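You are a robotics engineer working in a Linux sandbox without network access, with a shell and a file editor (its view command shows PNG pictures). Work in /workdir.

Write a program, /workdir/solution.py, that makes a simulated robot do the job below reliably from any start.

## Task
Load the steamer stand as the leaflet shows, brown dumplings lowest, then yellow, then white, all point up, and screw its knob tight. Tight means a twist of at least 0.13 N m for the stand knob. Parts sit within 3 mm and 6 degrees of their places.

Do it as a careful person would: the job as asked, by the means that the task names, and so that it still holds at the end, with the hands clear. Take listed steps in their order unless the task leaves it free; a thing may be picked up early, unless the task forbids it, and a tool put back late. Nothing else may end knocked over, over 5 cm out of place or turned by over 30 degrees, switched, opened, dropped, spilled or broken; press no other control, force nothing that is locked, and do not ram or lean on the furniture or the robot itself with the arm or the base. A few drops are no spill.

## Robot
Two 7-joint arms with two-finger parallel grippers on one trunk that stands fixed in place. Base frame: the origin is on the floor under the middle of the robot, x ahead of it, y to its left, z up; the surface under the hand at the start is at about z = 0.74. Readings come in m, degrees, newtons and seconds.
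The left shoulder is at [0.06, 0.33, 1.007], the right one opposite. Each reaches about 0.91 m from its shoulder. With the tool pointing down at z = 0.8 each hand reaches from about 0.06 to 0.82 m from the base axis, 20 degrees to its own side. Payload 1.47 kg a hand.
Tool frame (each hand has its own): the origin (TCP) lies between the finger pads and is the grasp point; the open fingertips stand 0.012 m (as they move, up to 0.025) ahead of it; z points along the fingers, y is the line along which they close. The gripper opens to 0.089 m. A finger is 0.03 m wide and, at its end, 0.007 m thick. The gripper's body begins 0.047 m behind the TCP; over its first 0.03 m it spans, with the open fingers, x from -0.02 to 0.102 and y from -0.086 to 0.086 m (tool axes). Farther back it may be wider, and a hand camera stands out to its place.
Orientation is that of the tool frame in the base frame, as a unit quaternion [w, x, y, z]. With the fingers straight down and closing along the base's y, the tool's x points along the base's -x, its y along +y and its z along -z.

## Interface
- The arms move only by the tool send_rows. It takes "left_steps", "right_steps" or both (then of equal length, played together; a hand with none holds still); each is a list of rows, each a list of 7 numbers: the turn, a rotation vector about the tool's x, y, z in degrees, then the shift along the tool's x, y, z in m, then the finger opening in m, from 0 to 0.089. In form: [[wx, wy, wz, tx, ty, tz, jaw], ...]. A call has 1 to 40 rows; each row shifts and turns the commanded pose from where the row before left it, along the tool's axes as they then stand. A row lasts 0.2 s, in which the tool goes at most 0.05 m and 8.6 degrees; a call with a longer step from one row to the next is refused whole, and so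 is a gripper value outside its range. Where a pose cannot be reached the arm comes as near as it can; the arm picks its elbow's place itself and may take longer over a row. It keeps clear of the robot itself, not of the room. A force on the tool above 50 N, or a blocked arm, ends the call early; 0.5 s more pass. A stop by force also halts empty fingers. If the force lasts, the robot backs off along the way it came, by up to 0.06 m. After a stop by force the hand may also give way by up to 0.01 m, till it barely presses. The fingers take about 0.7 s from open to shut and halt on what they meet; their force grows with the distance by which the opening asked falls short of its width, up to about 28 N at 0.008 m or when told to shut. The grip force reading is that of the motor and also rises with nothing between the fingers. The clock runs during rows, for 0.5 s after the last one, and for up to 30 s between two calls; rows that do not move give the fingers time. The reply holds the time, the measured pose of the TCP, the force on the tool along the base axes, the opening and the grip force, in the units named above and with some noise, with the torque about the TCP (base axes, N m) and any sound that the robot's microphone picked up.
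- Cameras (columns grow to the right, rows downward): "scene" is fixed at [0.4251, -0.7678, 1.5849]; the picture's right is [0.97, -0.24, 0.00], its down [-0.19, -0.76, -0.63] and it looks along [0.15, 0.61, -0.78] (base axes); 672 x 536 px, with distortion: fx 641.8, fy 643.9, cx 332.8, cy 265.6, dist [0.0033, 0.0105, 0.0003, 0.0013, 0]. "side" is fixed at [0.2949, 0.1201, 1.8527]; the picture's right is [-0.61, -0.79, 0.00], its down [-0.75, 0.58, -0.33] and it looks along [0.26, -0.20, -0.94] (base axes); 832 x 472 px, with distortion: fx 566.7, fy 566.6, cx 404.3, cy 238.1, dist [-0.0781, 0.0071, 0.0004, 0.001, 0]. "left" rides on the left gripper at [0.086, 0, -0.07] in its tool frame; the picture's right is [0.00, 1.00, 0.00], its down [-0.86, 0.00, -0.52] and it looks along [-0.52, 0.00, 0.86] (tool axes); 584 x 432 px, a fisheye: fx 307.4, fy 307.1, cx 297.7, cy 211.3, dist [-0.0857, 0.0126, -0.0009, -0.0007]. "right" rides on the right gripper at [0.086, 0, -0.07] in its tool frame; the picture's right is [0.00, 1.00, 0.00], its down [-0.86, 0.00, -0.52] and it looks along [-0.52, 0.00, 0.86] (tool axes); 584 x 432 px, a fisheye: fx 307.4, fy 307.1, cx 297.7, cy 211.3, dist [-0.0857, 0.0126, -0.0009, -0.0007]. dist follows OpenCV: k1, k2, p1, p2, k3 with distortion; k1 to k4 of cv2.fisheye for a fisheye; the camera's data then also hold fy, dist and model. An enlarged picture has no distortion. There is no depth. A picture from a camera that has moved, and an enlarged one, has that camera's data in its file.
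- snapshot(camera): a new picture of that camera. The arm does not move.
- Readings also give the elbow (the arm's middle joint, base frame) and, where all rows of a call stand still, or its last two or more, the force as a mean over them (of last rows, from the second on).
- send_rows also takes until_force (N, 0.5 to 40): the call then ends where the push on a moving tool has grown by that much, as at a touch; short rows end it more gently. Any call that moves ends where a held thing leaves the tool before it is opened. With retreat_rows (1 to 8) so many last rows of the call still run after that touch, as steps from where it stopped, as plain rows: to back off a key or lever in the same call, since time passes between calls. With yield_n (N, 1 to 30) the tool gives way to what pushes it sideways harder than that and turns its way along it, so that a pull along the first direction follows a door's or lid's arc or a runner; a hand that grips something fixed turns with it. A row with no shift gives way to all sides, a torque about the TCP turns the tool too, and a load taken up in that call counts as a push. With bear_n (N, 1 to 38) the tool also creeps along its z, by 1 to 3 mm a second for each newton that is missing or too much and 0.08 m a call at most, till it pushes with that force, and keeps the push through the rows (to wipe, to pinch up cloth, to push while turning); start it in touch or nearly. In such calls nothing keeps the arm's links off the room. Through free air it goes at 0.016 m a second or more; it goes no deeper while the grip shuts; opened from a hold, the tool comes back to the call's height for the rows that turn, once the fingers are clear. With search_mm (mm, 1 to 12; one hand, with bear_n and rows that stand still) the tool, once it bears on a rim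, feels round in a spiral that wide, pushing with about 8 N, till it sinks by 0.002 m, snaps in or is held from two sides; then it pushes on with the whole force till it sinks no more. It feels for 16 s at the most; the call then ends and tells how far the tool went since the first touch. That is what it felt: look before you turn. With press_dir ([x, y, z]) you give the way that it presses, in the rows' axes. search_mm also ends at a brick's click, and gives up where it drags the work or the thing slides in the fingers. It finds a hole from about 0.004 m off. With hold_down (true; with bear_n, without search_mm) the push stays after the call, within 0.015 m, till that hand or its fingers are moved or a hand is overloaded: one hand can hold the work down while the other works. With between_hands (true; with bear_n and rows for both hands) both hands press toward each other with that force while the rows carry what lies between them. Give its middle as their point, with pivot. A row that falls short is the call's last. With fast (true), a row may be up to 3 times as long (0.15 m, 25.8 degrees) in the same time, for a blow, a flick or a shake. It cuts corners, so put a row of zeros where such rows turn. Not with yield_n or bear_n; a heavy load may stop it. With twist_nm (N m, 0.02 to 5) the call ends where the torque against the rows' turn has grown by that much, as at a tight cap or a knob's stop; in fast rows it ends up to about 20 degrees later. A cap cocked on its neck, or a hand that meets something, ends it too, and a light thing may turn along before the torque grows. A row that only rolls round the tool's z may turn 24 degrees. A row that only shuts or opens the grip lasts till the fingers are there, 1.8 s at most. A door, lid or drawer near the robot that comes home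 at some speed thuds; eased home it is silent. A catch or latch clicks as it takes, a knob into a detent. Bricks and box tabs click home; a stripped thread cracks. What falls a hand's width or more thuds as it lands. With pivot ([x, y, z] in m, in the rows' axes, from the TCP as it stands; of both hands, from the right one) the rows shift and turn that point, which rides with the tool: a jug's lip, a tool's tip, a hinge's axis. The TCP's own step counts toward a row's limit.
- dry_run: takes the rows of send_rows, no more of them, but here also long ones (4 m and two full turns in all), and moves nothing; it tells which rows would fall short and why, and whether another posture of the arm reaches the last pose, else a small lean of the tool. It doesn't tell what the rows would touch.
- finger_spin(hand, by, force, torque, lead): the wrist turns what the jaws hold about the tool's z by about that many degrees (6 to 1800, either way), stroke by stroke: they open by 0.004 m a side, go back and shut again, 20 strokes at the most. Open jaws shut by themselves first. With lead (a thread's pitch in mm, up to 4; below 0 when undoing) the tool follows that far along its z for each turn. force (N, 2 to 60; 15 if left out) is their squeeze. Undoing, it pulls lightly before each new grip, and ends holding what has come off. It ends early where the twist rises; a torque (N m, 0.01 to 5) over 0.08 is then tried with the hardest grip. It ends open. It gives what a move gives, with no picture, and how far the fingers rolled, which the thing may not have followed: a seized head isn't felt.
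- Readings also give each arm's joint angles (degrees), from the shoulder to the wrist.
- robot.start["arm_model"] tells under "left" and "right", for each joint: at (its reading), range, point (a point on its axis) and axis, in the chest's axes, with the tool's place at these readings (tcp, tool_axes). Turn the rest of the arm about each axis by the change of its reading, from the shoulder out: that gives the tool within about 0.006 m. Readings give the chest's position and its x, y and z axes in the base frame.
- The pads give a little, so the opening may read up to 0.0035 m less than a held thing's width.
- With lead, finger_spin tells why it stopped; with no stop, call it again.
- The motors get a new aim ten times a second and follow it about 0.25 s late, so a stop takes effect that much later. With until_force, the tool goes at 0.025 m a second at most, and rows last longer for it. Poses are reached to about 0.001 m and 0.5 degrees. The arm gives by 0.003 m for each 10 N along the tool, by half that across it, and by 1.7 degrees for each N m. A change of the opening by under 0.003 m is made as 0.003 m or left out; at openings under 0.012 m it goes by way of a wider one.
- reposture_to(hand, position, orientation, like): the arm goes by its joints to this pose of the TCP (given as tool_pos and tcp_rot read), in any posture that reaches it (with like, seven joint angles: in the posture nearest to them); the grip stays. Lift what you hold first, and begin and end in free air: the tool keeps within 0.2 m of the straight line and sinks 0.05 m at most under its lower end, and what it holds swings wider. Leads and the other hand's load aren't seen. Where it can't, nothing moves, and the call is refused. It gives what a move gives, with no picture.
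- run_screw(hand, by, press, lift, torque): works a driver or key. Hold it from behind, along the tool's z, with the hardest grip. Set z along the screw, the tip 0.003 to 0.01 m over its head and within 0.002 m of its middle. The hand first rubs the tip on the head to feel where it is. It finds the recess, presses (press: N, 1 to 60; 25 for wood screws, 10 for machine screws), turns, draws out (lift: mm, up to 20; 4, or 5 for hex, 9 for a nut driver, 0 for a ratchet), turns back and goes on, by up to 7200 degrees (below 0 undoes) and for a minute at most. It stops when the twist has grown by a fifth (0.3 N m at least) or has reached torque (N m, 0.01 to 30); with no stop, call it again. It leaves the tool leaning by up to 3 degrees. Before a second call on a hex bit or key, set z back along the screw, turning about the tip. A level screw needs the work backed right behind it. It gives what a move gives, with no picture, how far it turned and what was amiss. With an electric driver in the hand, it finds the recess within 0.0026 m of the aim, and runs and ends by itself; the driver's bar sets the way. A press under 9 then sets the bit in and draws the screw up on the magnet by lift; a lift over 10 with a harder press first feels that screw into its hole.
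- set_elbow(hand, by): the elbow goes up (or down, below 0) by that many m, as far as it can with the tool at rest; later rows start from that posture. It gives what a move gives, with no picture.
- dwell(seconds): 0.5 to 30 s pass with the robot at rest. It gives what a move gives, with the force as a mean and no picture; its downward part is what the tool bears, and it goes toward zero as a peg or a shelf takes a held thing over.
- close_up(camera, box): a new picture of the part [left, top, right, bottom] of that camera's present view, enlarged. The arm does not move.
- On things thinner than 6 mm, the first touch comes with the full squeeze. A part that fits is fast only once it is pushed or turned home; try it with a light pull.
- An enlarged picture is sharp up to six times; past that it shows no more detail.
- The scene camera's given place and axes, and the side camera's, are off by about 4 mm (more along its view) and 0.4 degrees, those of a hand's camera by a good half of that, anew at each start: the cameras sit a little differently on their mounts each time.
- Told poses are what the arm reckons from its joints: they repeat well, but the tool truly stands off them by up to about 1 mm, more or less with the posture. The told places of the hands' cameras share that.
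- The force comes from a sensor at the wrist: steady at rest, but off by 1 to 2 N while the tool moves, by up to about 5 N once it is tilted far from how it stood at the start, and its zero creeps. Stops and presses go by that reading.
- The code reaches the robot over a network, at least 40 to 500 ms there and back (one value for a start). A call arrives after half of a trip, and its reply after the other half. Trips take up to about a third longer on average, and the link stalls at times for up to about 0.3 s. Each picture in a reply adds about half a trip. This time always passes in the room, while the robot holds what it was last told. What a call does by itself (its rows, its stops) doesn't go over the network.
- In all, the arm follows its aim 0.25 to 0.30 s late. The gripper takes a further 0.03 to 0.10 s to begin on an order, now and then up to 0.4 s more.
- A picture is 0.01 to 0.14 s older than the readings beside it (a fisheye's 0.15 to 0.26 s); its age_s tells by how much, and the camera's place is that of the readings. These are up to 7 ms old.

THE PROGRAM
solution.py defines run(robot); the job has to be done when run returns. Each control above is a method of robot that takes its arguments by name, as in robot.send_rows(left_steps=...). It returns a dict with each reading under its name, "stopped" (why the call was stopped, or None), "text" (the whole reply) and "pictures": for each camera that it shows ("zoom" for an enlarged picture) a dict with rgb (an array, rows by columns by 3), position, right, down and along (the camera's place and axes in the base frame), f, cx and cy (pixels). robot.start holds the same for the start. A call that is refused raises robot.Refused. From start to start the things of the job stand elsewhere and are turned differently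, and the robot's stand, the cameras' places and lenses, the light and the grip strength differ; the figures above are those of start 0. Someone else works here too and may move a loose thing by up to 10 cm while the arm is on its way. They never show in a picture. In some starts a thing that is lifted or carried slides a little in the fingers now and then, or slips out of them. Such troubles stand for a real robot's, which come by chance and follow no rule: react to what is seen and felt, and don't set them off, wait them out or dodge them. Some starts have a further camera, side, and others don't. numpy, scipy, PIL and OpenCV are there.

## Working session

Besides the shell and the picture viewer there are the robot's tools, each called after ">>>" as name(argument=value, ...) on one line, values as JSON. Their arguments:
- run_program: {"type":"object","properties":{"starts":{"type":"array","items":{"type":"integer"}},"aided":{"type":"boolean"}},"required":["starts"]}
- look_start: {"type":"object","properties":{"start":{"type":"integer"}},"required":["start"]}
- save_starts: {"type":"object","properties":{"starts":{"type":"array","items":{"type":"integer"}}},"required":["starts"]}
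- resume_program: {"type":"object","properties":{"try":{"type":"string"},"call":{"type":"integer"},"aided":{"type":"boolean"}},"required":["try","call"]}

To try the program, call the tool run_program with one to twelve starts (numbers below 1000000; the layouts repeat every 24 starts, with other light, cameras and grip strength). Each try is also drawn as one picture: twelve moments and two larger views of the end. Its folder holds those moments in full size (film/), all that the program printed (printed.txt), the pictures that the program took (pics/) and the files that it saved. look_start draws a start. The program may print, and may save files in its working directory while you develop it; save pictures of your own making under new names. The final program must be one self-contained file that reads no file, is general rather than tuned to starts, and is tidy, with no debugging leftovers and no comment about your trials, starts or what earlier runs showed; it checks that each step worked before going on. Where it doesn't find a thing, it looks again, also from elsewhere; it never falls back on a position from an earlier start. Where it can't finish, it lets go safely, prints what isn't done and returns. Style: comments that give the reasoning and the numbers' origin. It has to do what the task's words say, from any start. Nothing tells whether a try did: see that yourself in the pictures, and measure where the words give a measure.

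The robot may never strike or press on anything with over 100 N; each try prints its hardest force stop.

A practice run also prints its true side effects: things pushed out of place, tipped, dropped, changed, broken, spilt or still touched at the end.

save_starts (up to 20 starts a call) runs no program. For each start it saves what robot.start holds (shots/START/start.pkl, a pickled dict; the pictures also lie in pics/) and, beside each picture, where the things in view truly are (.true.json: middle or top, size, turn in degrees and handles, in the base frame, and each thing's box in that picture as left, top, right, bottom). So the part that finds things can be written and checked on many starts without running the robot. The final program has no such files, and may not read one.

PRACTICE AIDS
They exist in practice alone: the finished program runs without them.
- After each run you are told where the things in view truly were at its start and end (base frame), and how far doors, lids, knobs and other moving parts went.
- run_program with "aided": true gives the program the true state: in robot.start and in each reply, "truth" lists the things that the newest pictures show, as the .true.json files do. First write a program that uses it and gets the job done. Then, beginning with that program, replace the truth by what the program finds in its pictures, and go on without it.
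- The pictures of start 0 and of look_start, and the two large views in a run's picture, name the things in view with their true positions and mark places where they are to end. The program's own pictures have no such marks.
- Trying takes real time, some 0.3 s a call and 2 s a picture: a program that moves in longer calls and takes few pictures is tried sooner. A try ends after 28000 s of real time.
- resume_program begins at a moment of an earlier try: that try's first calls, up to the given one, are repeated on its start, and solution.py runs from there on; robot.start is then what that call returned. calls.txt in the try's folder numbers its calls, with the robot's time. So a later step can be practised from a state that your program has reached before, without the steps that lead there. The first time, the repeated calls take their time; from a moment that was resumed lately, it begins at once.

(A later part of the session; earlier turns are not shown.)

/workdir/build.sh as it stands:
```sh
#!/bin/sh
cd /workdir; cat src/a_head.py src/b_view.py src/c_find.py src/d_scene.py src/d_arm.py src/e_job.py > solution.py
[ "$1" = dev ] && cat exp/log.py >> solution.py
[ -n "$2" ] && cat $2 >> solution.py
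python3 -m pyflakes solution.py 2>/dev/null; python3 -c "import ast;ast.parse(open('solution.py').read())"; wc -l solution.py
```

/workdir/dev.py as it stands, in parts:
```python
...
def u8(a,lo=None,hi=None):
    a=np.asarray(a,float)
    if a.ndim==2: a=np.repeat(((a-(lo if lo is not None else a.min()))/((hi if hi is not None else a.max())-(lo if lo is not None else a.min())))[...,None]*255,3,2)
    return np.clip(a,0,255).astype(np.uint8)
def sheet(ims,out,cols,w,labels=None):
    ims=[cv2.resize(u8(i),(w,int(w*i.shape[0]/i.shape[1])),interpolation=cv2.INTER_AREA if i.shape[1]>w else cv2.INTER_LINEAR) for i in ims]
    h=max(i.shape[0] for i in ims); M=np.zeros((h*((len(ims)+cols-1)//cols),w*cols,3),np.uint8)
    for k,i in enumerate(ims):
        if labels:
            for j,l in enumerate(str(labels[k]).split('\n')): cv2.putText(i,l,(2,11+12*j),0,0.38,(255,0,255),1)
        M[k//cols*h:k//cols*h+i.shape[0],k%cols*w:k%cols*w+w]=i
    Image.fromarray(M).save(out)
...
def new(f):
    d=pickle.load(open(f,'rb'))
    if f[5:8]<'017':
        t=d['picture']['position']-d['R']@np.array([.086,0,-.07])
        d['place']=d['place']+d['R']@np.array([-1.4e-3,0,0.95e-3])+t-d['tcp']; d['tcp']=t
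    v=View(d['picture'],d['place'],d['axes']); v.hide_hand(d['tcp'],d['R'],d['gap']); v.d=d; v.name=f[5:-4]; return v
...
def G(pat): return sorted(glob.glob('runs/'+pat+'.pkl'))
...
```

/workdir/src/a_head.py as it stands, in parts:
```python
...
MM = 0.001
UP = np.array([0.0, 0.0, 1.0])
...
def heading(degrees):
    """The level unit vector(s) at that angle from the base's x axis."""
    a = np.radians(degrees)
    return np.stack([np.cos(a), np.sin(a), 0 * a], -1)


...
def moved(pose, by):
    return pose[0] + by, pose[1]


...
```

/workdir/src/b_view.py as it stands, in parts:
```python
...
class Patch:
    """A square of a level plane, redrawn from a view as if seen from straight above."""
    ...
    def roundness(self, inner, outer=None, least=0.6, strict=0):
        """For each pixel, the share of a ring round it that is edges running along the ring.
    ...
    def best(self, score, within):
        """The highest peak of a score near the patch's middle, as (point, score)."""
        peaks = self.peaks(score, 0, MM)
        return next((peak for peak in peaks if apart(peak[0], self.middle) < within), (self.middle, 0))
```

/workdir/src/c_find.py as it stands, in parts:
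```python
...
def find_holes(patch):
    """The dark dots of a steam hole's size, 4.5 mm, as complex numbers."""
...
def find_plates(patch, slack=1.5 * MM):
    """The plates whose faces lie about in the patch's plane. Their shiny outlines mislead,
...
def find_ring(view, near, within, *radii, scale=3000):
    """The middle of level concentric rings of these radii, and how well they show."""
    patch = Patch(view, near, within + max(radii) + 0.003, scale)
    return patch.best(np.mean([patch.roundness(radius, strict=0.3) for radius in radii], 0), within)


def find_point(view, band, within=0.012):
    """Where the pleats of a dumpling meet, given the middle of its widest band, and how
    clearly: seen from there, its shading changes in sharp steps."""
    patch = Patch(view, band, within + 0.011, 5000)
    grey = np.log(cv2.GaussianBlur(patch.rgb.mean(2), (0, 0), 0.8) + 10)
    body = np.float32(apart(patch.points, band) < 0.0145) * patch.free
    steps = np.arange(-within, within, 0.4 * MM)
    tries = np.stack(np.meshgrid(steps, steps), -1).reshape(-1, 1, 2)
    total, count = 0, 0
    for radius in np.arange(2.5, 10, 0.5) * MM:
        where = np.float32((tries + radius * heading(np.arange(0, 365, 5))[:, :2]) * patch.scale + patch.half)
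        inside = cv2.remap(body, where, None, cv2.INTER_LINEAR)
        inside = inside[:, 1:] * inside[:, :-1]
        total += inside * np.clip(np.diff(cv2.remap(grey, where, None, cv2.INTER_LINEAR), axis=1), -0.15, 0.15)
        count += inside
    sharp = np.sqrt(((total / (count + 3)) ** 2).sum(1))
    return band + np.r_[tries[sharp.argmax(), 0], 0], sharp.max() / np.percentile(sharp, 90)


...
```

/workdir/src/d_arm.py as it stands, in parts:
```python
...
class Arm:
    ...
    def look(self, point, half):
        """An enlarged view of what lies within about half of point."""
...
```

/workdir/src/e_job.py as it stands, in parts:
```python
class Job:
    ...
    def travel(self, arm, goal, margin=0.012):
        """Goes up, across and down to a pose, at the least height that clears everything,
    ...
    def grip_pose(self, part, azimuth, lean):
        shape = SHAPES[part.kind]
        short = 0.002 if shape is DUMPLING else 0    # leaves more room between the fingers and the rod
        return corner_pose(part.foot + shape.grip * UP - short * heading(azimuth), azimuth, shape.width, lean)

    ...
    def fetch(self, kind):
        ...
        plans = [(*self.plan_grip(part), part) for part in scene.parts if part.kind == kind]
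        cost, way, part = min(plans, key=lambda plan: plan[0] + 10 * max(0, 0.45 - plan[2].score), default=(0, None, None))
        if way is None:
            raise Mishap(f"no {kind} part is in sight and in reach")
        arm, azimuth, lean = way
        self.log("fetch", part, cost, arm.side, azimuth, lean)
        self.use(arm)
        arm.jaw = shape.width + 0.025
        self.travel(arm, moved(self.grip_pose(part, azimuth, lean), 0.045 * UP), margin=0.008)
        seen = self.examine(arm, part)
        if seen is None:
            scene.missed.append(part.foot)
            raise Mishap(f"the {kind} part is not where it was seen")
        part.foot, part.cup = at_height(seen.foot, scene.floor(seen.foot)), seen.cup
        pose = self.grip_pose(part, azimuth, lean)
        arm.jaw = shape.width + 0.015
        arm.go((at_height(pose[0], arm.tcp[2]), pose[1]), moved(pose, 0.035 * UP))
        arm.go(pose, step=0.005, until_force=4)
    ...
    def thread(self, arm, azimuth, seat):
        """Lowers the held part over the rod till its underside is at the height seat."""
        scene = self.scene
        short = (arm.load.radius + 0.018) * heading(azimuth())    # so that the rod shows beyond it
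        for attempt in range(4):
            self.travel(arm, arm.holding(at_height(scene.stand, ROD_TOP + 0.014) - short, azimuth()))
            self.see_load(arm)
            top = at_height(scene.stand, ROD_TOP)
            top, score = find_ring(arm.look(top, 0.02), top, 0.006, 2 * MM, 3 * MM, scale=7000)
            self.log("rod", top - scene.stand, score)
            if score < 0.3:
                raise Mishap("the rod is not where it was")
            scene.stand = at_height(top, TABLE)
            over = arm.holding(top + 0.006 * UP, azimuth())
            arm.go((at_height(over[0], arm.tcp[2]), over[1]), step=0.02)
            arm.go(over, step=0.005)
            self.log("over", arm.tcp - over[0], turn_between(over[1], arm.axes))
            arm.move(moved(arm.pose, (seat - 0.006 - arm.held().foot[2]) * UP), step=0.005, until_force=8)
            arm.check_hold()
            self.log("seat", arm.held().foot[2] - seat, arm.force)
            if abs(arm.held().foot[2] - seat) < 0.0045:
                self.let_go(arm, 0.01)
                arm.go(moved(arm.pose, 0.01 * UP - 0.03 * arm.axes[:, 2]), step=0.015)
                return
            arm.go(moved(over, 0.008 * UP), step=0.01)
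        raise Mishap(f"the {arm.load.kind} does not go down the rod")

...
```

View /workdir/o.png

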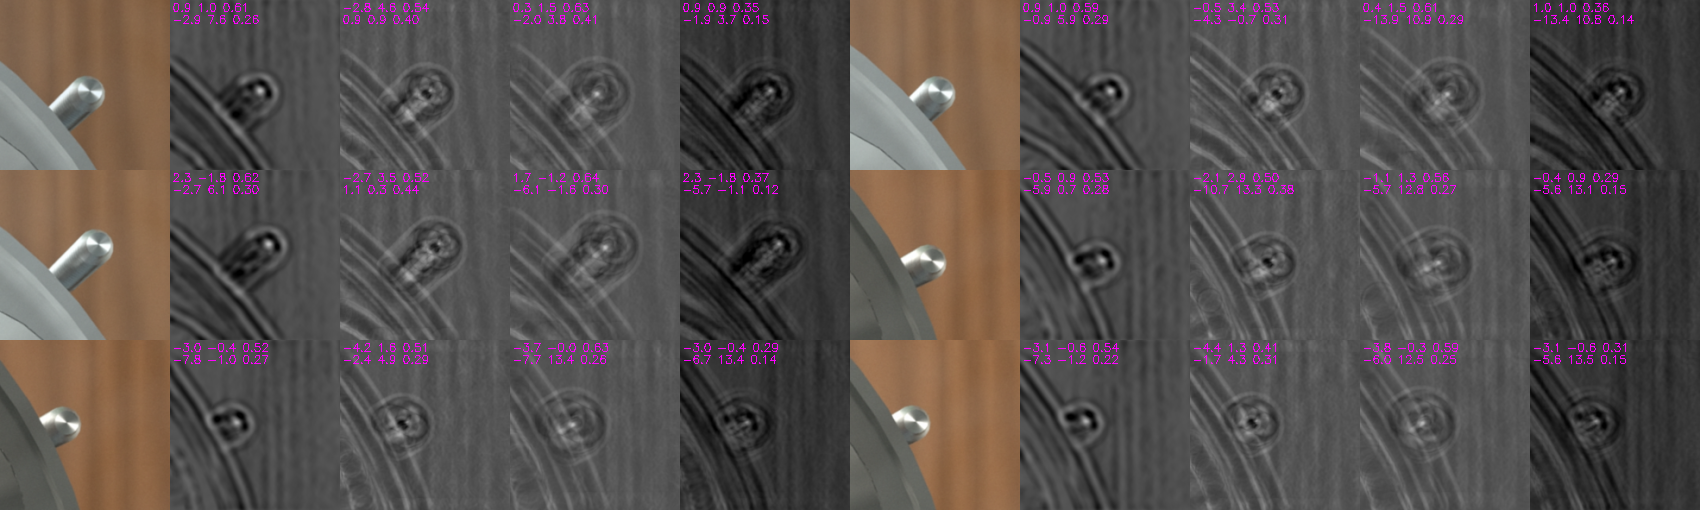

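```bash
cd /workdir; python3 - <<'E'
s=open('src/c_find.py').read()
s=s.replace('''def find_point(''','''def find_rod(view, near, within):
    """The middle of the rod's tip, and how well it shows. Its turned face glints as a star of
    edges that run outward; 1.7 mm lower, under the chamfer, the rod has its full 6 mm."""
    face, shank = (Patch(view, near - depth * UP, within + 0.006, 7000) for depth in (0, 1.7 * MM))
    star = -face.roundness(0.5 * MM, 1.6 * MM, strict=-0.5)
    return face.best((star + shank.roundness(3 * MM)) / 2, within)


def find_point(''')
open('src/c_find.py','w').write(s)
s=open('src/e_job.py').read()
s=s.replace("find_ring(arm.look(top, 0.02), top, 0.006, 2 * MM, 3 * MM, scale=7000)","find_rod(arm.look(top, 0.02), top, 0.01)").replace("if score < 0.3:","if score < 0.38:")
open('src/e_job.py','w').write(s)
E
cat > t9.py <<'E'
from dev import *
for f in G('018_start2*/v*thread'):
    v=new(f); q,s=find_rod(v,v.d['point'],.01); print(v.name,q,round(s,2))
ims=[]
for f in G('018_start26/v*examine')+G('018_start24/v*examine')+G('018_start24/v012*'):
    v=new(f); p=Patch(v,v.d['point']+.002*UP,.09,2000); im=u8(p.rgb).copy()
    for h in find_holes(p): cv2.circle(im,(int((h.real-p.middle[0])*2000+p.half),int((h.imag-p.middle[1])*2000+p.half)),6,(255,0,0))
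    ims+=[v.rgb,im]; print(find_plates(p),v.tcp if 0 else '', v.d['point'],v.place)
sheet(ims,'o.png',4,400)
E
python3 t9.py
```

```text
018_start24/v013_thread [ 0.6449 -0.0659  0.899 ] 0.61
018_start24/v021_thread [ 0.6447 -0.0658  0.899 ] 0.59
018_start24/v023_thread [ 0.6448 -0.0657  0.899 ] 0.63
018_start24/v031_thread [ 0.645  -0.0657  0.899 ] 0.64
018_start24/v039_thread [ 0.645  -0.0658  0.899 ] 0.65
018_start24/v047_thread [ 0.645  -0.0657  0.899 ] 0.64
018_start24/v049_thread [ 0.6452 -0.0658  0.899 ] 0.62
018_start24/v057_thread [ 0.645  -0.0656  0.899 ] 0.65
018_start24/v059_thread [ 0.6449 -0.0658  0.899 ] 0.63
018_start26/v024_thread [0.6618 0.0704 0.899 ] 0.53
018_start26/v032_thread [0.6619 0.0705 0.899 ] 0.56
018_start26/v040_thread [0.6617 0.0702 0.899 ] 0.55
018_start26/v048_thread [0.6618 0.0703 0.899 ] 0.54
018_start26/v050_thread [0.662  0.0705 0.899 ] 0.52
018_start26/v058_thread [0.662  0.0705 0.899 ] 0.54
018_start26/v060_thread [0.6617 0.0705 0.899 ] 0.53
[]  [0.6902 0.4301 0.754 ] [0.6933 0.4313 0.943 ]
[Part(kind='plate', foot=array([0.6911, 0.4306, 0.744 ]), score=0.5, axis=array([-0.0072,  0.0153,  0.9999]), cup=np.float64(130.94508022217138))]  [0.6901 0.4304 0.754 ] [0.6932 0.4319 0.9427]
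[Part(kind='plate', foot=array([0.6685, 0.2943, 0.7446]), score=0.6666666666666666, axis=array([-0.0019, -0.0073,  1.    ]), cup=np.float64(122.86465060183232))]  [0.6675 0.294  0.754 ] [0.6728 0.2956 0.9376]
[Part(kind='plate', foot=array([ 0.5812, -0.0104,  0.9137]), score=0.8333333333333334, axis=array([0.0158, 0.0027, 0.9999]), cup=np.float64(-155.8773313236526))]  [ 0.5809 -0.0112  0.9286] [ 0.5873 -0.0124  1.0623]
```

View /workdir/o.png

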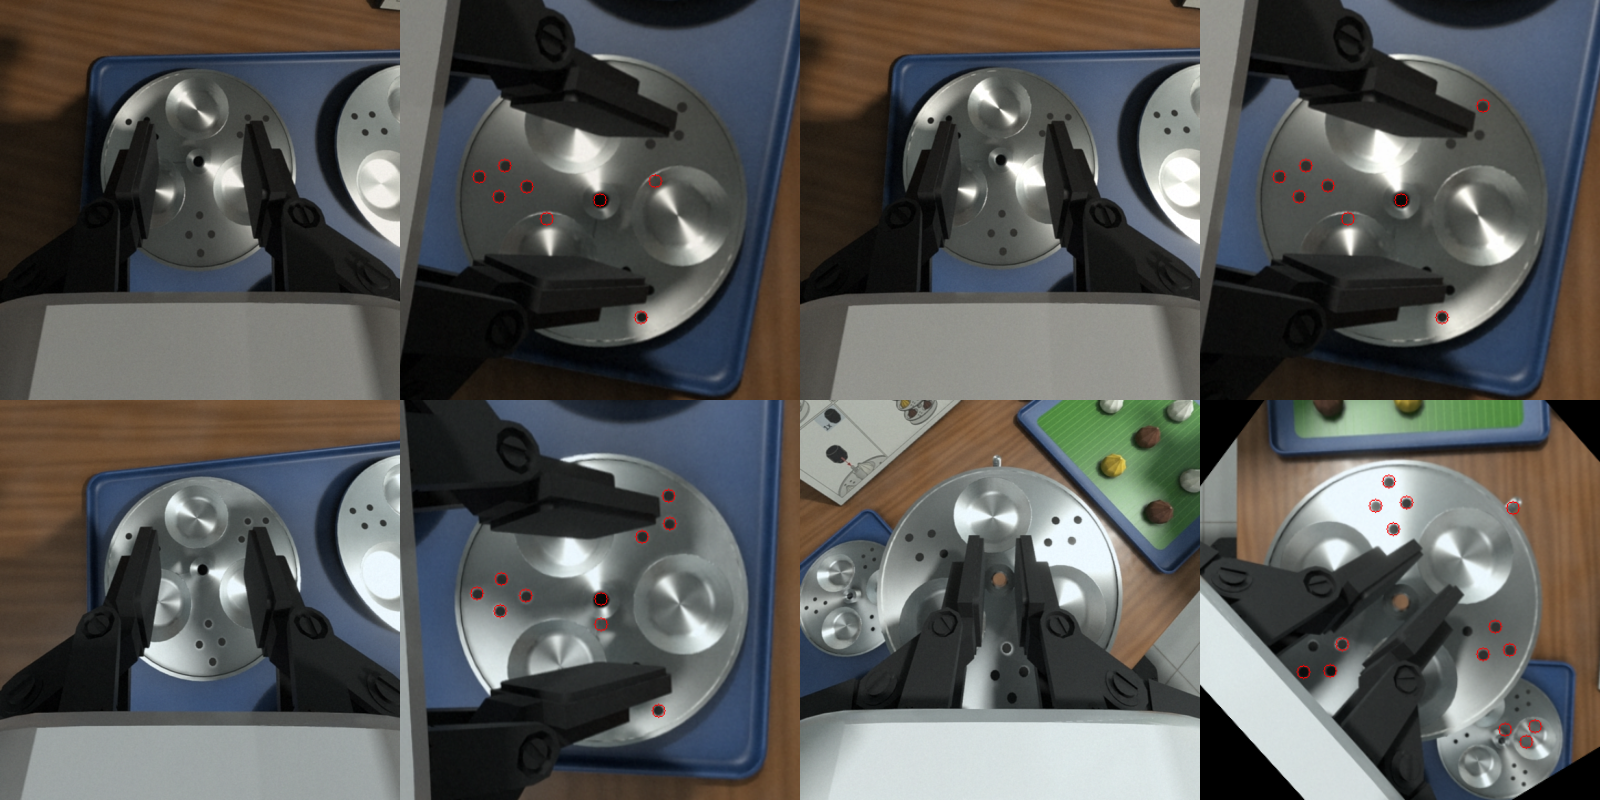

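```bash
cd /workdir; python3 - <<'E'
s=open('src/e_job.py').read()
s=s.replace("""        self.travel(arm, moved(self.grip_pose(part, azimuth, lean), 0.045 * UP), margin=0.008)
""","""        short = 0.055 * (kind == "plate") * heading(azimuth)    # or the fingers would hide its holes
        self.travel(arm, moved(self.grip_pose(part, azimuth, lean), 0.045 * UP - short), margin=0.008)
""")
open('src/e_job.py','w').write(s)
E
./build.sh dev
```

```text
1172 solution.py
```

>>> run_program(starts=[24,26,27,33], aided=true)

```text
start 24: the program ran to its end; ended at 358 s after 154 calls; force stops 0; side effects: st sleeve2 is still touched; picture: runs/019_start24/film.png
truly, at the start (base frame, m): steamer stand middle [0.645, -0.067, 0.819], turned -99.0 degrees; steamer plate middle [0.534, 0.206, 0.755], turned -87.0 degrees; brown dumpling middle [0.496, -0.224, 0.759], turned 87.0 degrees; brown dumpling middle [0.577, -0.298, 0.759], turned 127.0 degrees; brown dumpling middle [0.863, -0.426, 0.755], turned 159.0 degrees; spacer sleeve middle [0.465, -0.445, 0.755], turned 87.0 degrees; steamer plate middle [0.668, 0.293, 0.755], turned -87.0 degrees; yellow dumpling middle [0.581, -0.228, 0.759], turned 96.0 degrees; yellow dumpling middle [0.752, -0.227, 0.755], turned 174.0 degrees; yellow dumpling middle [0.489, -0.364, 0.759], turned 176.0 degrees; spacer sleeve middle [0.531, -0.449, 0.755], turned 87.0 degrees; steamer plate middle [0.676, 0.133, 0.755], turned -87.0 degrees; white dumpling middle [0.65, -0.302, 0.759], turned -157.0 degrees; white dumpling middle [0.492, -0.294, 0.759], turned 145.0 degrees; white dumpling middle [0.574, -0.368, 0.759], turned -175.0 degrees; spacer sleeve middle [0.597, -0.452, 0.755], turned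 87.0 degrees
truly, at the end (base frame, m): steamer stand middle [0.644, -0.066, 0.82], turned -99.0 degrees; steamer plate middle [0.534, 0.206, 0.755], turned -87.0 degrees; brown dumpling middle [0.673, -0.089, 0.772], turned -162.0 degrees; brown dumpling middle [0.647, -0.03, 0.772], turned 65.0 degrees; brown dumpling middle [0.61, -0.081, 0.772], turned -173.0 degrees; spacer sleeve middle [0.465, -0.445, 0.755], turned 87.0 degrees; steamer plate middle [0.644, -0.067, 0.765], turned -125.0 degrees; yellow dumpling middle [0.601, -0.314, 0.759], turned 99.0 degrees; yellow dumpling middle [0.752, -0.227, 0.755], turned 174.0 degrees; yellow dumpling middle [0.489, -0.364, 0.759], turned 176.0 degrees; spacer sleeve middle [0.531, -0.449, 0.755], turned 87.0 degrees; steamer plate middle [0.676, 0.133, 0.755], turned -87.0 degrees; white dumpling middle [0.65, -0.302, 0.759], turned -157.0 degrees; white dumpling middle [0.492, -0.294, 0.759], turned 145.0 degrees; white dumpling middle [0.574, -0.368, 0.759], turned -175.0 degrees; spacer sleeve middle [0.624, -0.079, 0.924], turned 128.0 degrees
Trying again: the rod is not where it was
Trying again: the rod is not where it was
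Trying again: the rod is not where it was
Trying again: the rod is not where it was
Trying again: the rod is not where it was
Trying again: the rod is not where it was
Not done: too many tries

start 26: the program ran to its end; ended at 515 s after 219 calls; force stops 0; side effects: none; picture: runs/019_start26/film.png
truly, at the start (base frame, m): steamer stand middle [0.664, 0.071, 0.819], turned -93.0 degrees; steamer plate middle [0.572, 0.327, 0.755], turned -79.0 degrees; brown dumpling middle [0.544, -0.089, 0.759], turned 91.0 degrees; brown dumpling middle [0.63, -0.158, 0.759], turned 131.0 degrees; brown dumpling middle [0.859, -0.194, 0.755], turned 105.0 degrees; spacer sleeve middle [0.527, -0.312, 0.755], turned 91.0 degrees; steamer plate middle [0.693, 0.431, 0.755], turned -79.0 degrees; yellow dumpling middle [0.629, -0.088, 0.759], turned 100.0 degrees; yellow dumpling middle [0.697, -0.238, 0.759], turned 63.0 degrees; yellow dumpling middle [0.546, -0.229, 0.759], turned 180.0 degrees; spacer sleeve middle [0.593, -0.311, 0.755], turned 91.0 degrees; steamer plate middle [0.722, 0.274, 0.755], turned -79.0 degrees; white dumpling middle [0.714, -0.086, 0.759], turned 109.0 degrees; white dumpling middle [0.545, -0.159, 0.759], turned 149.0 degrees; white dumpling middle [0.631, -0.228, 0.759], turned -171.0 degrees; spacer sleeve middle [0.659, -0.31, 0.755], turned 91.0 degrees
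truly, at the end (base frame, m): steamer stand middle [0.712, 0.095, 0.819], turned -98.0 degrees; steamer plate middle [0.572, 0.327, 0.755], turned -79.0 degrees; brown dumpling middle [0.663, 0.106, 0.775], turned -26.0 degrees; brown dumpling middle [0.675, 0.077, 0.77], turned -35.0 degrees; brown dumpling middle [0.696, 0.066, 0.784], turned 149.0 degrees; spacer sleeve middle [0.527, -0.312, 0.755], turned 91.0 degrees; steamer plate middle [0.712, 0.095, 0.765], turned -122.0 degrees; yellow dumpling middle [0.629, -0.088, 0.759], turned 100.0 degrees; yellow dumpling middle [0.697, -0.238, 0.759], turned 63.0 degrees; yellow dumpling middle [0.546, -0.229, 0.759], turned 180.0 degrees; spacer sleeve middle [0.593, -0.311, 0.755], turned 91.0 degrees; steamer plate middle [0.722, 0.274, 0.755], turned -79.0 degrees; white dumpling middle [0.714, -0.086, 0.759], turned 109.0 degrees; white dumpling middle [0.545, -0.159, 0.759], turned 149.0 degrees; white dumpling middle [0.631, -0.228, 0.759], turned -171.0 degrees; spacer sleeve middle [0.659, -0.31, 0.755], turned 91.0 degrees
Trying again: the right hand did not get through (stopped in row 1 (right hand): the held thing left the tool; the commanded pose is now the measured one)
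Trying again: the top plate is not where it was
Trying again: the top plate is not where it was
Trying again: the brown part is not where it was seen
Trying again: no brown part is in sight and in reach
Trying again: the brown part is not where it was seen
Trying again: no brown part is in sight and in reach
Trying again: the brown part is not where it was seen
Not done: too many tries

start 27: the program ran to its end; ended at 481 s after 223 calls; force stops 0; side effects: st sleeve1 is still touched; picture: runs/019_start27/film.png
truly, at the start (base frame, m): steamer stand middle [0.551, -0.021, 0.819], turned -94.0 degrees; steamer plate middle [0.474, 0.252, 0.755], turned -92.0 degrees; brown dumpling middle [0.45, -0.18, 0.759], turned 90.0 degrees; brown dumpling middle [0.535, -0.25, 0.759], turned 130.0 degrees; brown dumpling middle [0.714, -0.142, 0.755], turned 134.0 degrees; spacer sleeve middle [0.43, -0.403, 0.755], turned 90.0 degrees; steamer plate middle [0.633, 0.347, 0.755], turned 8.0 degrees; yellow dumpling middle [0.535, -0.18, 0.759], turned 99.0 degrees; yellow dumpling middle [0.657, -0.408, 0.759], turned 29.0 degrees; yellow dumpling middle [0.45, -0.32, 0.759], turned 179.0 degrees; spacer sleeve middle [0.496, -0.403, 0.755], turned 90.0 degrees; steamer plate middle [0.619, 0.177, 0.755], turned 180.0 degrees; white dumpling middle [0.616, -0.264, 0.759], turned -120.0 degrees; white dumpling middle [0.45, -0.25, 0.759], turned 148.0 degrees; white dumpling middle [0.535, -0.32, 0.759], turned -172.0 degrees; spacer sleeve middle [0.562, -0.403, 0.755], turned 90.0 degrees
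truly, at the end (base frame, m): steamer stand middle [0.551, -0.019, 0.819], turned -94.0 degrees; steamer plate middle [0.474, 0.252, 0.755], turned -91.0 degrees; brown dumpling middle [0.519, -0.039, 0.772], turned 130.0 degrees; brown dumpling middle [0.548, 0.019, 0.772], turned 66.0 degrees; brown dumpling middle [0.584, -0.039, 0.772], turned -120.0 degrees; spacer sleeve middle [0.43, -0.403, 0.755], turned 90.0 degrees; steamer plate middle [0.552, -0.019, 0.765], turned 2.0 degrees; yellow dumpling middle [0.548, 0.02, 0.816], turned 25.0 degrees; yellow dumpling middle [0.584, -0.038, 0.816], turned 171.0 degrees; yellow dumpling middle [0.518, -0.038, 0.816], turned 158.0 degrees; spacer sleeve middle [0.53, -0.031, 0.924], turned 133.0 degrees; steamer plate middle [0.552, -0.019, 0.809], turned 122.0 degrees; white dumpling middle [0.616, -0.264, 0.759], turned -120.0 degrees; white dumpling middle [0.45, -0.25, 0.759], turned 148.0 degrees; white dumpling middle [0.535, -0.32, 0.759], turned -172.0 degrees; spacer sleeve middle [0.552, -0.019, 0.787], turned 131.0 degrees
Trying again: the rod is not where it was
Trying again: the rod is not where it was
Trying again: the rod is not where it was
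Trying again: the rod is not where it was
Trying again: the rod is not where it was
Trying again: the rod is not where it was
Not done: too many tries

start 33: the program ran to its end; ended at 340 s after 155 calls; force stops 0; side effects: st brown2 on the floor; st brown1 broken; picture: runs/019_start33/film.png
truly, at the start (base frame, m): steamer stand middle [0.529, 0.09, 0.819], turned 9.0 degrees; steamer plate middle [0.459, 0.34, 0.755], turned -88.0 degrees; brown dumpling middle [0.432, -0.103, 0.759], turned 95.0 degrees; brown dumpling middle [0.523, -0.166, 0.759], turned 135.0 degrees; brown dumpling middle [0.657, -0.216, 0.759], turned -137.0 degrees; spacer sleeve middle [0.432, -0.327, 0.755], turned 95.0 degrees; steamer plate middle [0.594, 0.426, 0.755], turned -88.0 degrees; yellow dumpling middle [0.517, -0.096, 0.759], turned 104.0 degrees; yellow dumpling middle [0.609, -0.099, 0.759], turned -50.0 degrees; yellow dumpling middle [0.444, -0.243, 0.759], turned -176.0 degrees; spacer sleeve middle [0.497, -0.321, 0.755], turned 95.0 degrees; steamer plate middle [0.601, 0.266, 0.755], turned -88.0 degrees; white dumpling middle [0.664, -0.278, 0.759], turned -141.0 degrees; white dumpling middle [0.438, -0.173, 0.759], turned 153.0 degrees; white dumpling middle [0.529, -0.235, 0.759], turned -167.0 degrees; spacer sleeve middle [0.563, -0.316, 0.755], turned 95.0 degrees
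truly, at the end (base frame, m): steamer stand middle [0.529, 0.091, 0.82], turned 9.0 degrees; steamer plate middle [0.459, 0.34, 0.755], turned -88.0 degrees; brown dumpling middle [0.566, 0.077, 0.772], turned -162.0 degrees; brown dumpling middle [0.43, -0.418, 0.751], turned 79.0 degrees; brown dumpling middle [0.276, -0.43, 0.011], turned -172.0 degrees; spacer sleeve middle [0.432, -0.327, 0.755], turned 95.0 degrees; steamer plate middle [0.594, 0.426, 0.755], turned -88.0 degrees; yellow dumpling middle [0.517, -0.096, 0.759], turned 104.0 degrees; yellow dumpling middle [0.609, -0.099, 0.759], turned -50.0 degrees; yellow dumpling middle [0.444, -0.243, 0.759], turned -176.0 degrees; spacer sleeve middle [0.497, -0.321, 0.755], turned 95.0 degrees; steamer plate middle [0.529, 0.091, 0.765], turned -107.0 degrees; white dumpling middle [0.664, -0.278, 0.759], turned -141.0 degrees; white dumpling middle [0.438, -0.173, 0.759], turned 153.0 degrees; white dumpling middle [0.529, -0.235, 0.759], turned -167.0 degrees; spacer sleeve middle [0.563, -0.316, 0.755], turned 95.0 degrees
Trying again: the brown part is not in the fingers
Trying again: the right hand did not get through (stopped in row 2 (right hand): the held thing left the tool; the commanded pose is now the measured one)
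Trying again: the brown part is not in the fingers
Trying again: the right hand did not get through (stopped in row 16 (right hand): the held thing left the tool; the commanded pose is now the measured one)
Trying again: the brown part is not in the fingers
Trying again: the right hand did not get through (out of reach)
Trying again: the right hand did not get through (out of reach)
Trying again: the right hand did not get through (out of reach)
Trying again: the right hand did not get through (out of reach)
Trying again: the right hand did not get through (out of reach)
Trying again: the right hand did not get through (out of reach)
Not done: too many tries
```

```bash
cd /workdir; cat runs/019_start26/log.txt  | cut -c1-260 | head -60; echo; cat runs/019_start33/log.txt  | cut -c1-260
```

```text
25 46s v10 fetch <plate [0.6903 0.4302 0.7440] s0.94 tilt0.4 cup10.8> 0.0063 left 9.0 45
31 71s v11 gripped [-0.0002 0.0002 0.0006] 0.0161 27.6
34 77s v12 load 0.0161 28.1 <plate [0.5886 0.1093 0.9136] s1.00 tilt0.2 cup-26.5> <plate [0.5885 0.1079 0.9129] s0.92 tilt0.2 cup-146.6> True | truth steamer plate [-1.5, -0.0, -1.1] tilt 0
35 77s v13 rod [-0.0002 0.0011 0.1590] 0.5228
37 81s v13 over [0.0002 0.0005 0.0008] [-0.1202 0.2397 0.0230]
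38 89s v13 seat -0.0002 [-0.1000 -0.4000 -0.1000]
40 92s v13 fetch <brown [0.6307 -0.1568 0.7440] s0.65 tilt0.0> 0.0000 right 16.9 45
43 102s v14 examine <brown [0.6307 -0.1568 0.7440] s0.65 tilt0.0> <brown [0.6292 -0.1572 0.7440] s0.66 tilt0.8 c1.67> | truth brown dumpling [-0.6, 0.7, 0.7] tilt 0
46 108s v14 gripped [-0.0001 -0.0004 -0.0006] 0.0284 3.3
47 110s v14 cup 3.3 50.0 -172.6
49 116s v15 load 0.0284 3.0 <brown [0.6572 0.0584 0.8025] s1.00 tilt0.2> <brown [0.6524 0.0572 0.8036] s0.21 tilt26.4 c1.39> True | truth brown dumpling [0.4, 0.3, 6.7] tilt 85
51 121s v15 down [-0.0006 -0.0004 0.0201] stopped in row 5 (right hand): the force on the tool changed by as much as was asked; the  0.0284
54 124s v16 placed <white [0.6516 0.1560 0.7580] s0.14 tilt32.3 c1.54> [0.6627 0.1561 0.7565]
54 124s v16 fetch <brown [0.5443 -0.0879 0.7440] s0.70 tilt0.0> 0.0287 right 16.6 45
56 129s v17 examine <brown [0.5443 -0.0879 0.7440] s0.70 tilt0.0> <brown [0.5433 -0.0882 0.7440] s0.61 tilt1.5 c1.63> | truth brown dumpling [-0.4, 0.6, 0.7] tilt 0
59 135s v17 gripped [-0.0002 -0.0001 0.0003] 0.0279 2.2
60 136s v17 STOPPED stopped in row 1 (right hand): the held thing left the tool; the commanded pose is now the  measured one
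60 136s v17 MISHAP the right hand did not get through (stopped in row 1 (right hand): the held thing left the []
70 164s v21 cup 3.1 -40.0 159.0
72 171s v22 MISHAP the top plate is not where it was []
82 199s v26 cup 2.9 -55.0 173.4
84 207s v27 load 0.0279 3.2 <brown [0.6508 0.1133 0.8036] s1.00 tilt0.2> <brown [0.6454 0.1097 0.8043] s0.14 tilt21.4 c1.16> True | truth brown dumpling [-0.2, -0.6, 6.0] tilt 90
86 211s v27 down [0.0008 0.0004 0.0195] stopped in row 5 (right hand): the force on the tool changed by as much as was asked; the  0.0279
89 214s v28 placed <white [0.7161 0.1318 0.7572] s0.39 tilt21.4 c1.55> [0.7148 0.1317 0.7565]
89 214s v28 placed <knob [0.7551 0.0576 0.7601] s0.29 tilt50.5 c1.36> [0.7451 0.0743 0.7565]
89 214s v28 fetch <brown [0.8609 -0.1912 0.7400] s0.43 tilt0.0> 0.0000 right 9.8 45
91 220s v29 examine <brown [0.8609 -0.1912 0.7400] s0.43 tilt0.0> <brown [0.8583 -0.1936 0.7400] s0.39 tilt0.6 c1.66> | truth brown dumpling [-0.6, 0.5, 0.7] tilt 0
94 226s v29 gripped [0.0005 0.0008 0.0002] 0.0279 3.4
95 227s v29 cup 0.0000 0.0000 -5.5
97 232s v30 load 0.0279 2.9 <brown [0.6386 0.0485 0.8018] s1.00 tilt0.4> <brown [0.6372 0.0521 0.8019] s0.40 tilt4.6 c1.71> True | truth brown dumpling [-1.2, 1.0, 0.6] tilt 0
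99 236s v30 down [0.0000 0.0005 0.0193] stopped in row 5 (right hand): the force on the tool changed by as much as was asked; the  0.0279
102 240s v31 MISHAP the top plate is not where it was []
124 282s v41 fetch <brown [0.7593 0.1851 0.7400] s0.20 tilt0.0> 11.4 left -81.7 45
127 302s v42 examine <brown [0.7593 0.1851 0.7400] s0.20 tilt0.0> <brown [0.7484 0.1843 0.7409] s0.18 tilt24.8 c1.75>
127 302s v42 MISHAP the brown part is not where it was seen []
149 343s v52 MISHAP no brown part is in sight and in reach []
171 394s v62 fetch <brown [0.8253 -0.5071 0.7400] s0.22 tilt0.0> 0.0000 right -13.0 45
173 409s v63 examine <brown [0.8253 -0.5071 0.7400] s0.22 tilt0.0> <brown [0.8302 -0.5137 0.7407] s0.13 tilt21.6 c1.65>
173 409s v63 MISHAP the brown part is not where it was seen []
195 450s v73 MISHAP no brown part is in sight and in reach []
217 500s v83 fetch <brown [0.6201 -0.0149 0.7400] s0.23 tilt0.0> 3.4 right 89.4 45
219 515s v84 examine <brown [0.6201 -0.0149 0.7400] s0.23 tilt0.0> <brown [0.6159 -0.0141 0.7413] s0.09 tilt29.1 c1.61>
219 515s v84 MISHAP the brown part is not where it was seen []
219 515s v84 END cpu 75

25 42s v10 fetch <plate [0.5993 0.2674 0.7440] s0.88 tilt0.5 cup2.4> 0.0000 left -6.6 45
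31 65s v11 gripped [-0.0003 -0.0001 -0.0003] 0.0156 28.3
34 71s v12 load 0.0156 28.1 <plate [0.4534 0.1285 0.9137] s1.00 tilt0.2 cup-17.8> <plate [0.4541 0.1287 0.9131] s0.83 tilt0.4 cup-137.7> True | truth steamer plate [-0.9, 0.6, -0.9] tilt 0
35 71s v13 rod [0.0006 -0.0001 0.1590] 0.5850
37 74s v13 over [0.0005 0.0002 0.0008] [-0.2568 -0.1084 0.0975]
38 82s v13 seat -0.0003 [0.2000 1.0000 1.3000]
40 84s v13 fetch <brown [0.5234 -0.1658 0.7440] s0.66 tilt0.0> 0.0000 right 19.5 45
43 95s v14 examine <brown [0.5234 -0.1658 0.7440] s0.66 tilt0.0> <brown [0.5232 -0.1664 0.7440] s0.75 tilt0.9 c1.56> | truth brown dumpling [0.1, -0.2, 0.7] tilt 0
46 101s v14 gripped [0.0002 0.0003 -0.0003] 0.0252 21.8
46 101s v14 MISHAP the brown part is not in the fingers []
47 102s v14 STOPPED stopped in row 2 (right hand): the held thing left the tool; the commanded pose is now the  measured one
47 102s v14 MISHAP the right hand did not get through (stopped in row 2 (right hand): the held thing left the []
69 139s v24 fetch <brown [0.5230 -0.1654 0.7440] s0.68 tilt0.0> 0.0000 right 19.6 45
71 151s v25 examine <brown [0.5230 -0.1654 0.7440] s0.68 tilt0.0> <brown [0.5226 -0.1654 0.7440] s0.48 tilt3.0 c1.65> | truth brown dumpling [0.0, -0.1, 0.7] tilt 0
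74 157s v25 gripped [0.0001 -0.0003 -0.0002] 0.0271 1.6000
74 157s v25 MISHAP the brown part is not in the fingers []
85 181s v29 KEY heard thud
96 194s v35 fetch <brown [0.6570 -0.2167 0.7440] s0.64 tilt0.0> 0.0000 right 10.7 45
98 207s v36 examine <brown [0.6570 -0.2167 0.7440] s0.64 tilt0.0> <brown [0.6568 -0.2168 0.7440] s0.77 tilt0.4 c1.54> | truth brown dumpling [-0.3, -0.8, 0.7] tilt 0
101 213s v36 gripped [0.0004 -0.0007 0.0001] 0.0276 3.8
102 215s v36 cup 2.5 90.0 34.1
103 220s v36 STOPPED stopped in row 16 (right hand): the held thing left the tool; the commanded pose is now th e measured one
103 220s v36 MISHAP the right hand did not get through (stopped in row 16 (right hand): the held thing left th []
113 245s v40 cup 2.4 90.0 34.1
114 253s v40 MISHAP the brown part is not in the fingers []
125 279s v44 KEY heard thud, thud
136 292s v50 fetch <brown [0.4325 -0.1041 0.7440] s0.72 tilt0.0> 0.2407 right 21.2 45
138 307s v51 examine <brown [0.4325 -0.1041 0.7440] s0.72 tilt0.0> <brown [0.4320 -0.1041 0.7440] s0.72 tilt0.5 c1.64> | truth brown dumpling [0.1, -1.1, 0.7] tilt 0
141 312s v51 gripped [0.0008 -0.0007 0.0000] 0.0281 3.2
142 314s v51 cup 2.5 90.0 34.0
144 319s v52 load 0.0281 2.9 <brown [0.5953 0.0419 0.8027] s1.00 tilt0.3> <brown [0.5965 0.0449 0.8027] s0.54 tilt4.0 c1.39> True | truth brown dumpling [2.0, 0.9, 0.4] tilt 0
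146 324s v52 down [-0.0003 -0.0001 0.0002] None 0.0281
149 327s v53 placed <brown [0.5657 0.0764 0.7565] s0.54 tilt1.7 c1.67> [0.5649 0.0797 0.7565] | truth brown dumpling [-0.4, -0.1, 0.2] tilt 0
149 327s v53 fetch <brown [0.4264 -0.4164 0.7400] s0.45 tilt0.0> 0.8742 right -63.3 45
150 335s v53 MISHAP the right hand did not get through (out of reach) []
151 336s v53 MISHAP the right hand did not get through (out of reach) []
152 337s v53 MISHAP the right hand did not get through (out of reach) []
153 338s v53 MISHAP the right hand did not get through (out of reach) []
154 339s v53 MISHAP the right hand did not get through (out of reach) []
155 340s v53 MISHAP the right hand did not get through (out of reach) []
155 340s v53 END cpu 49
```

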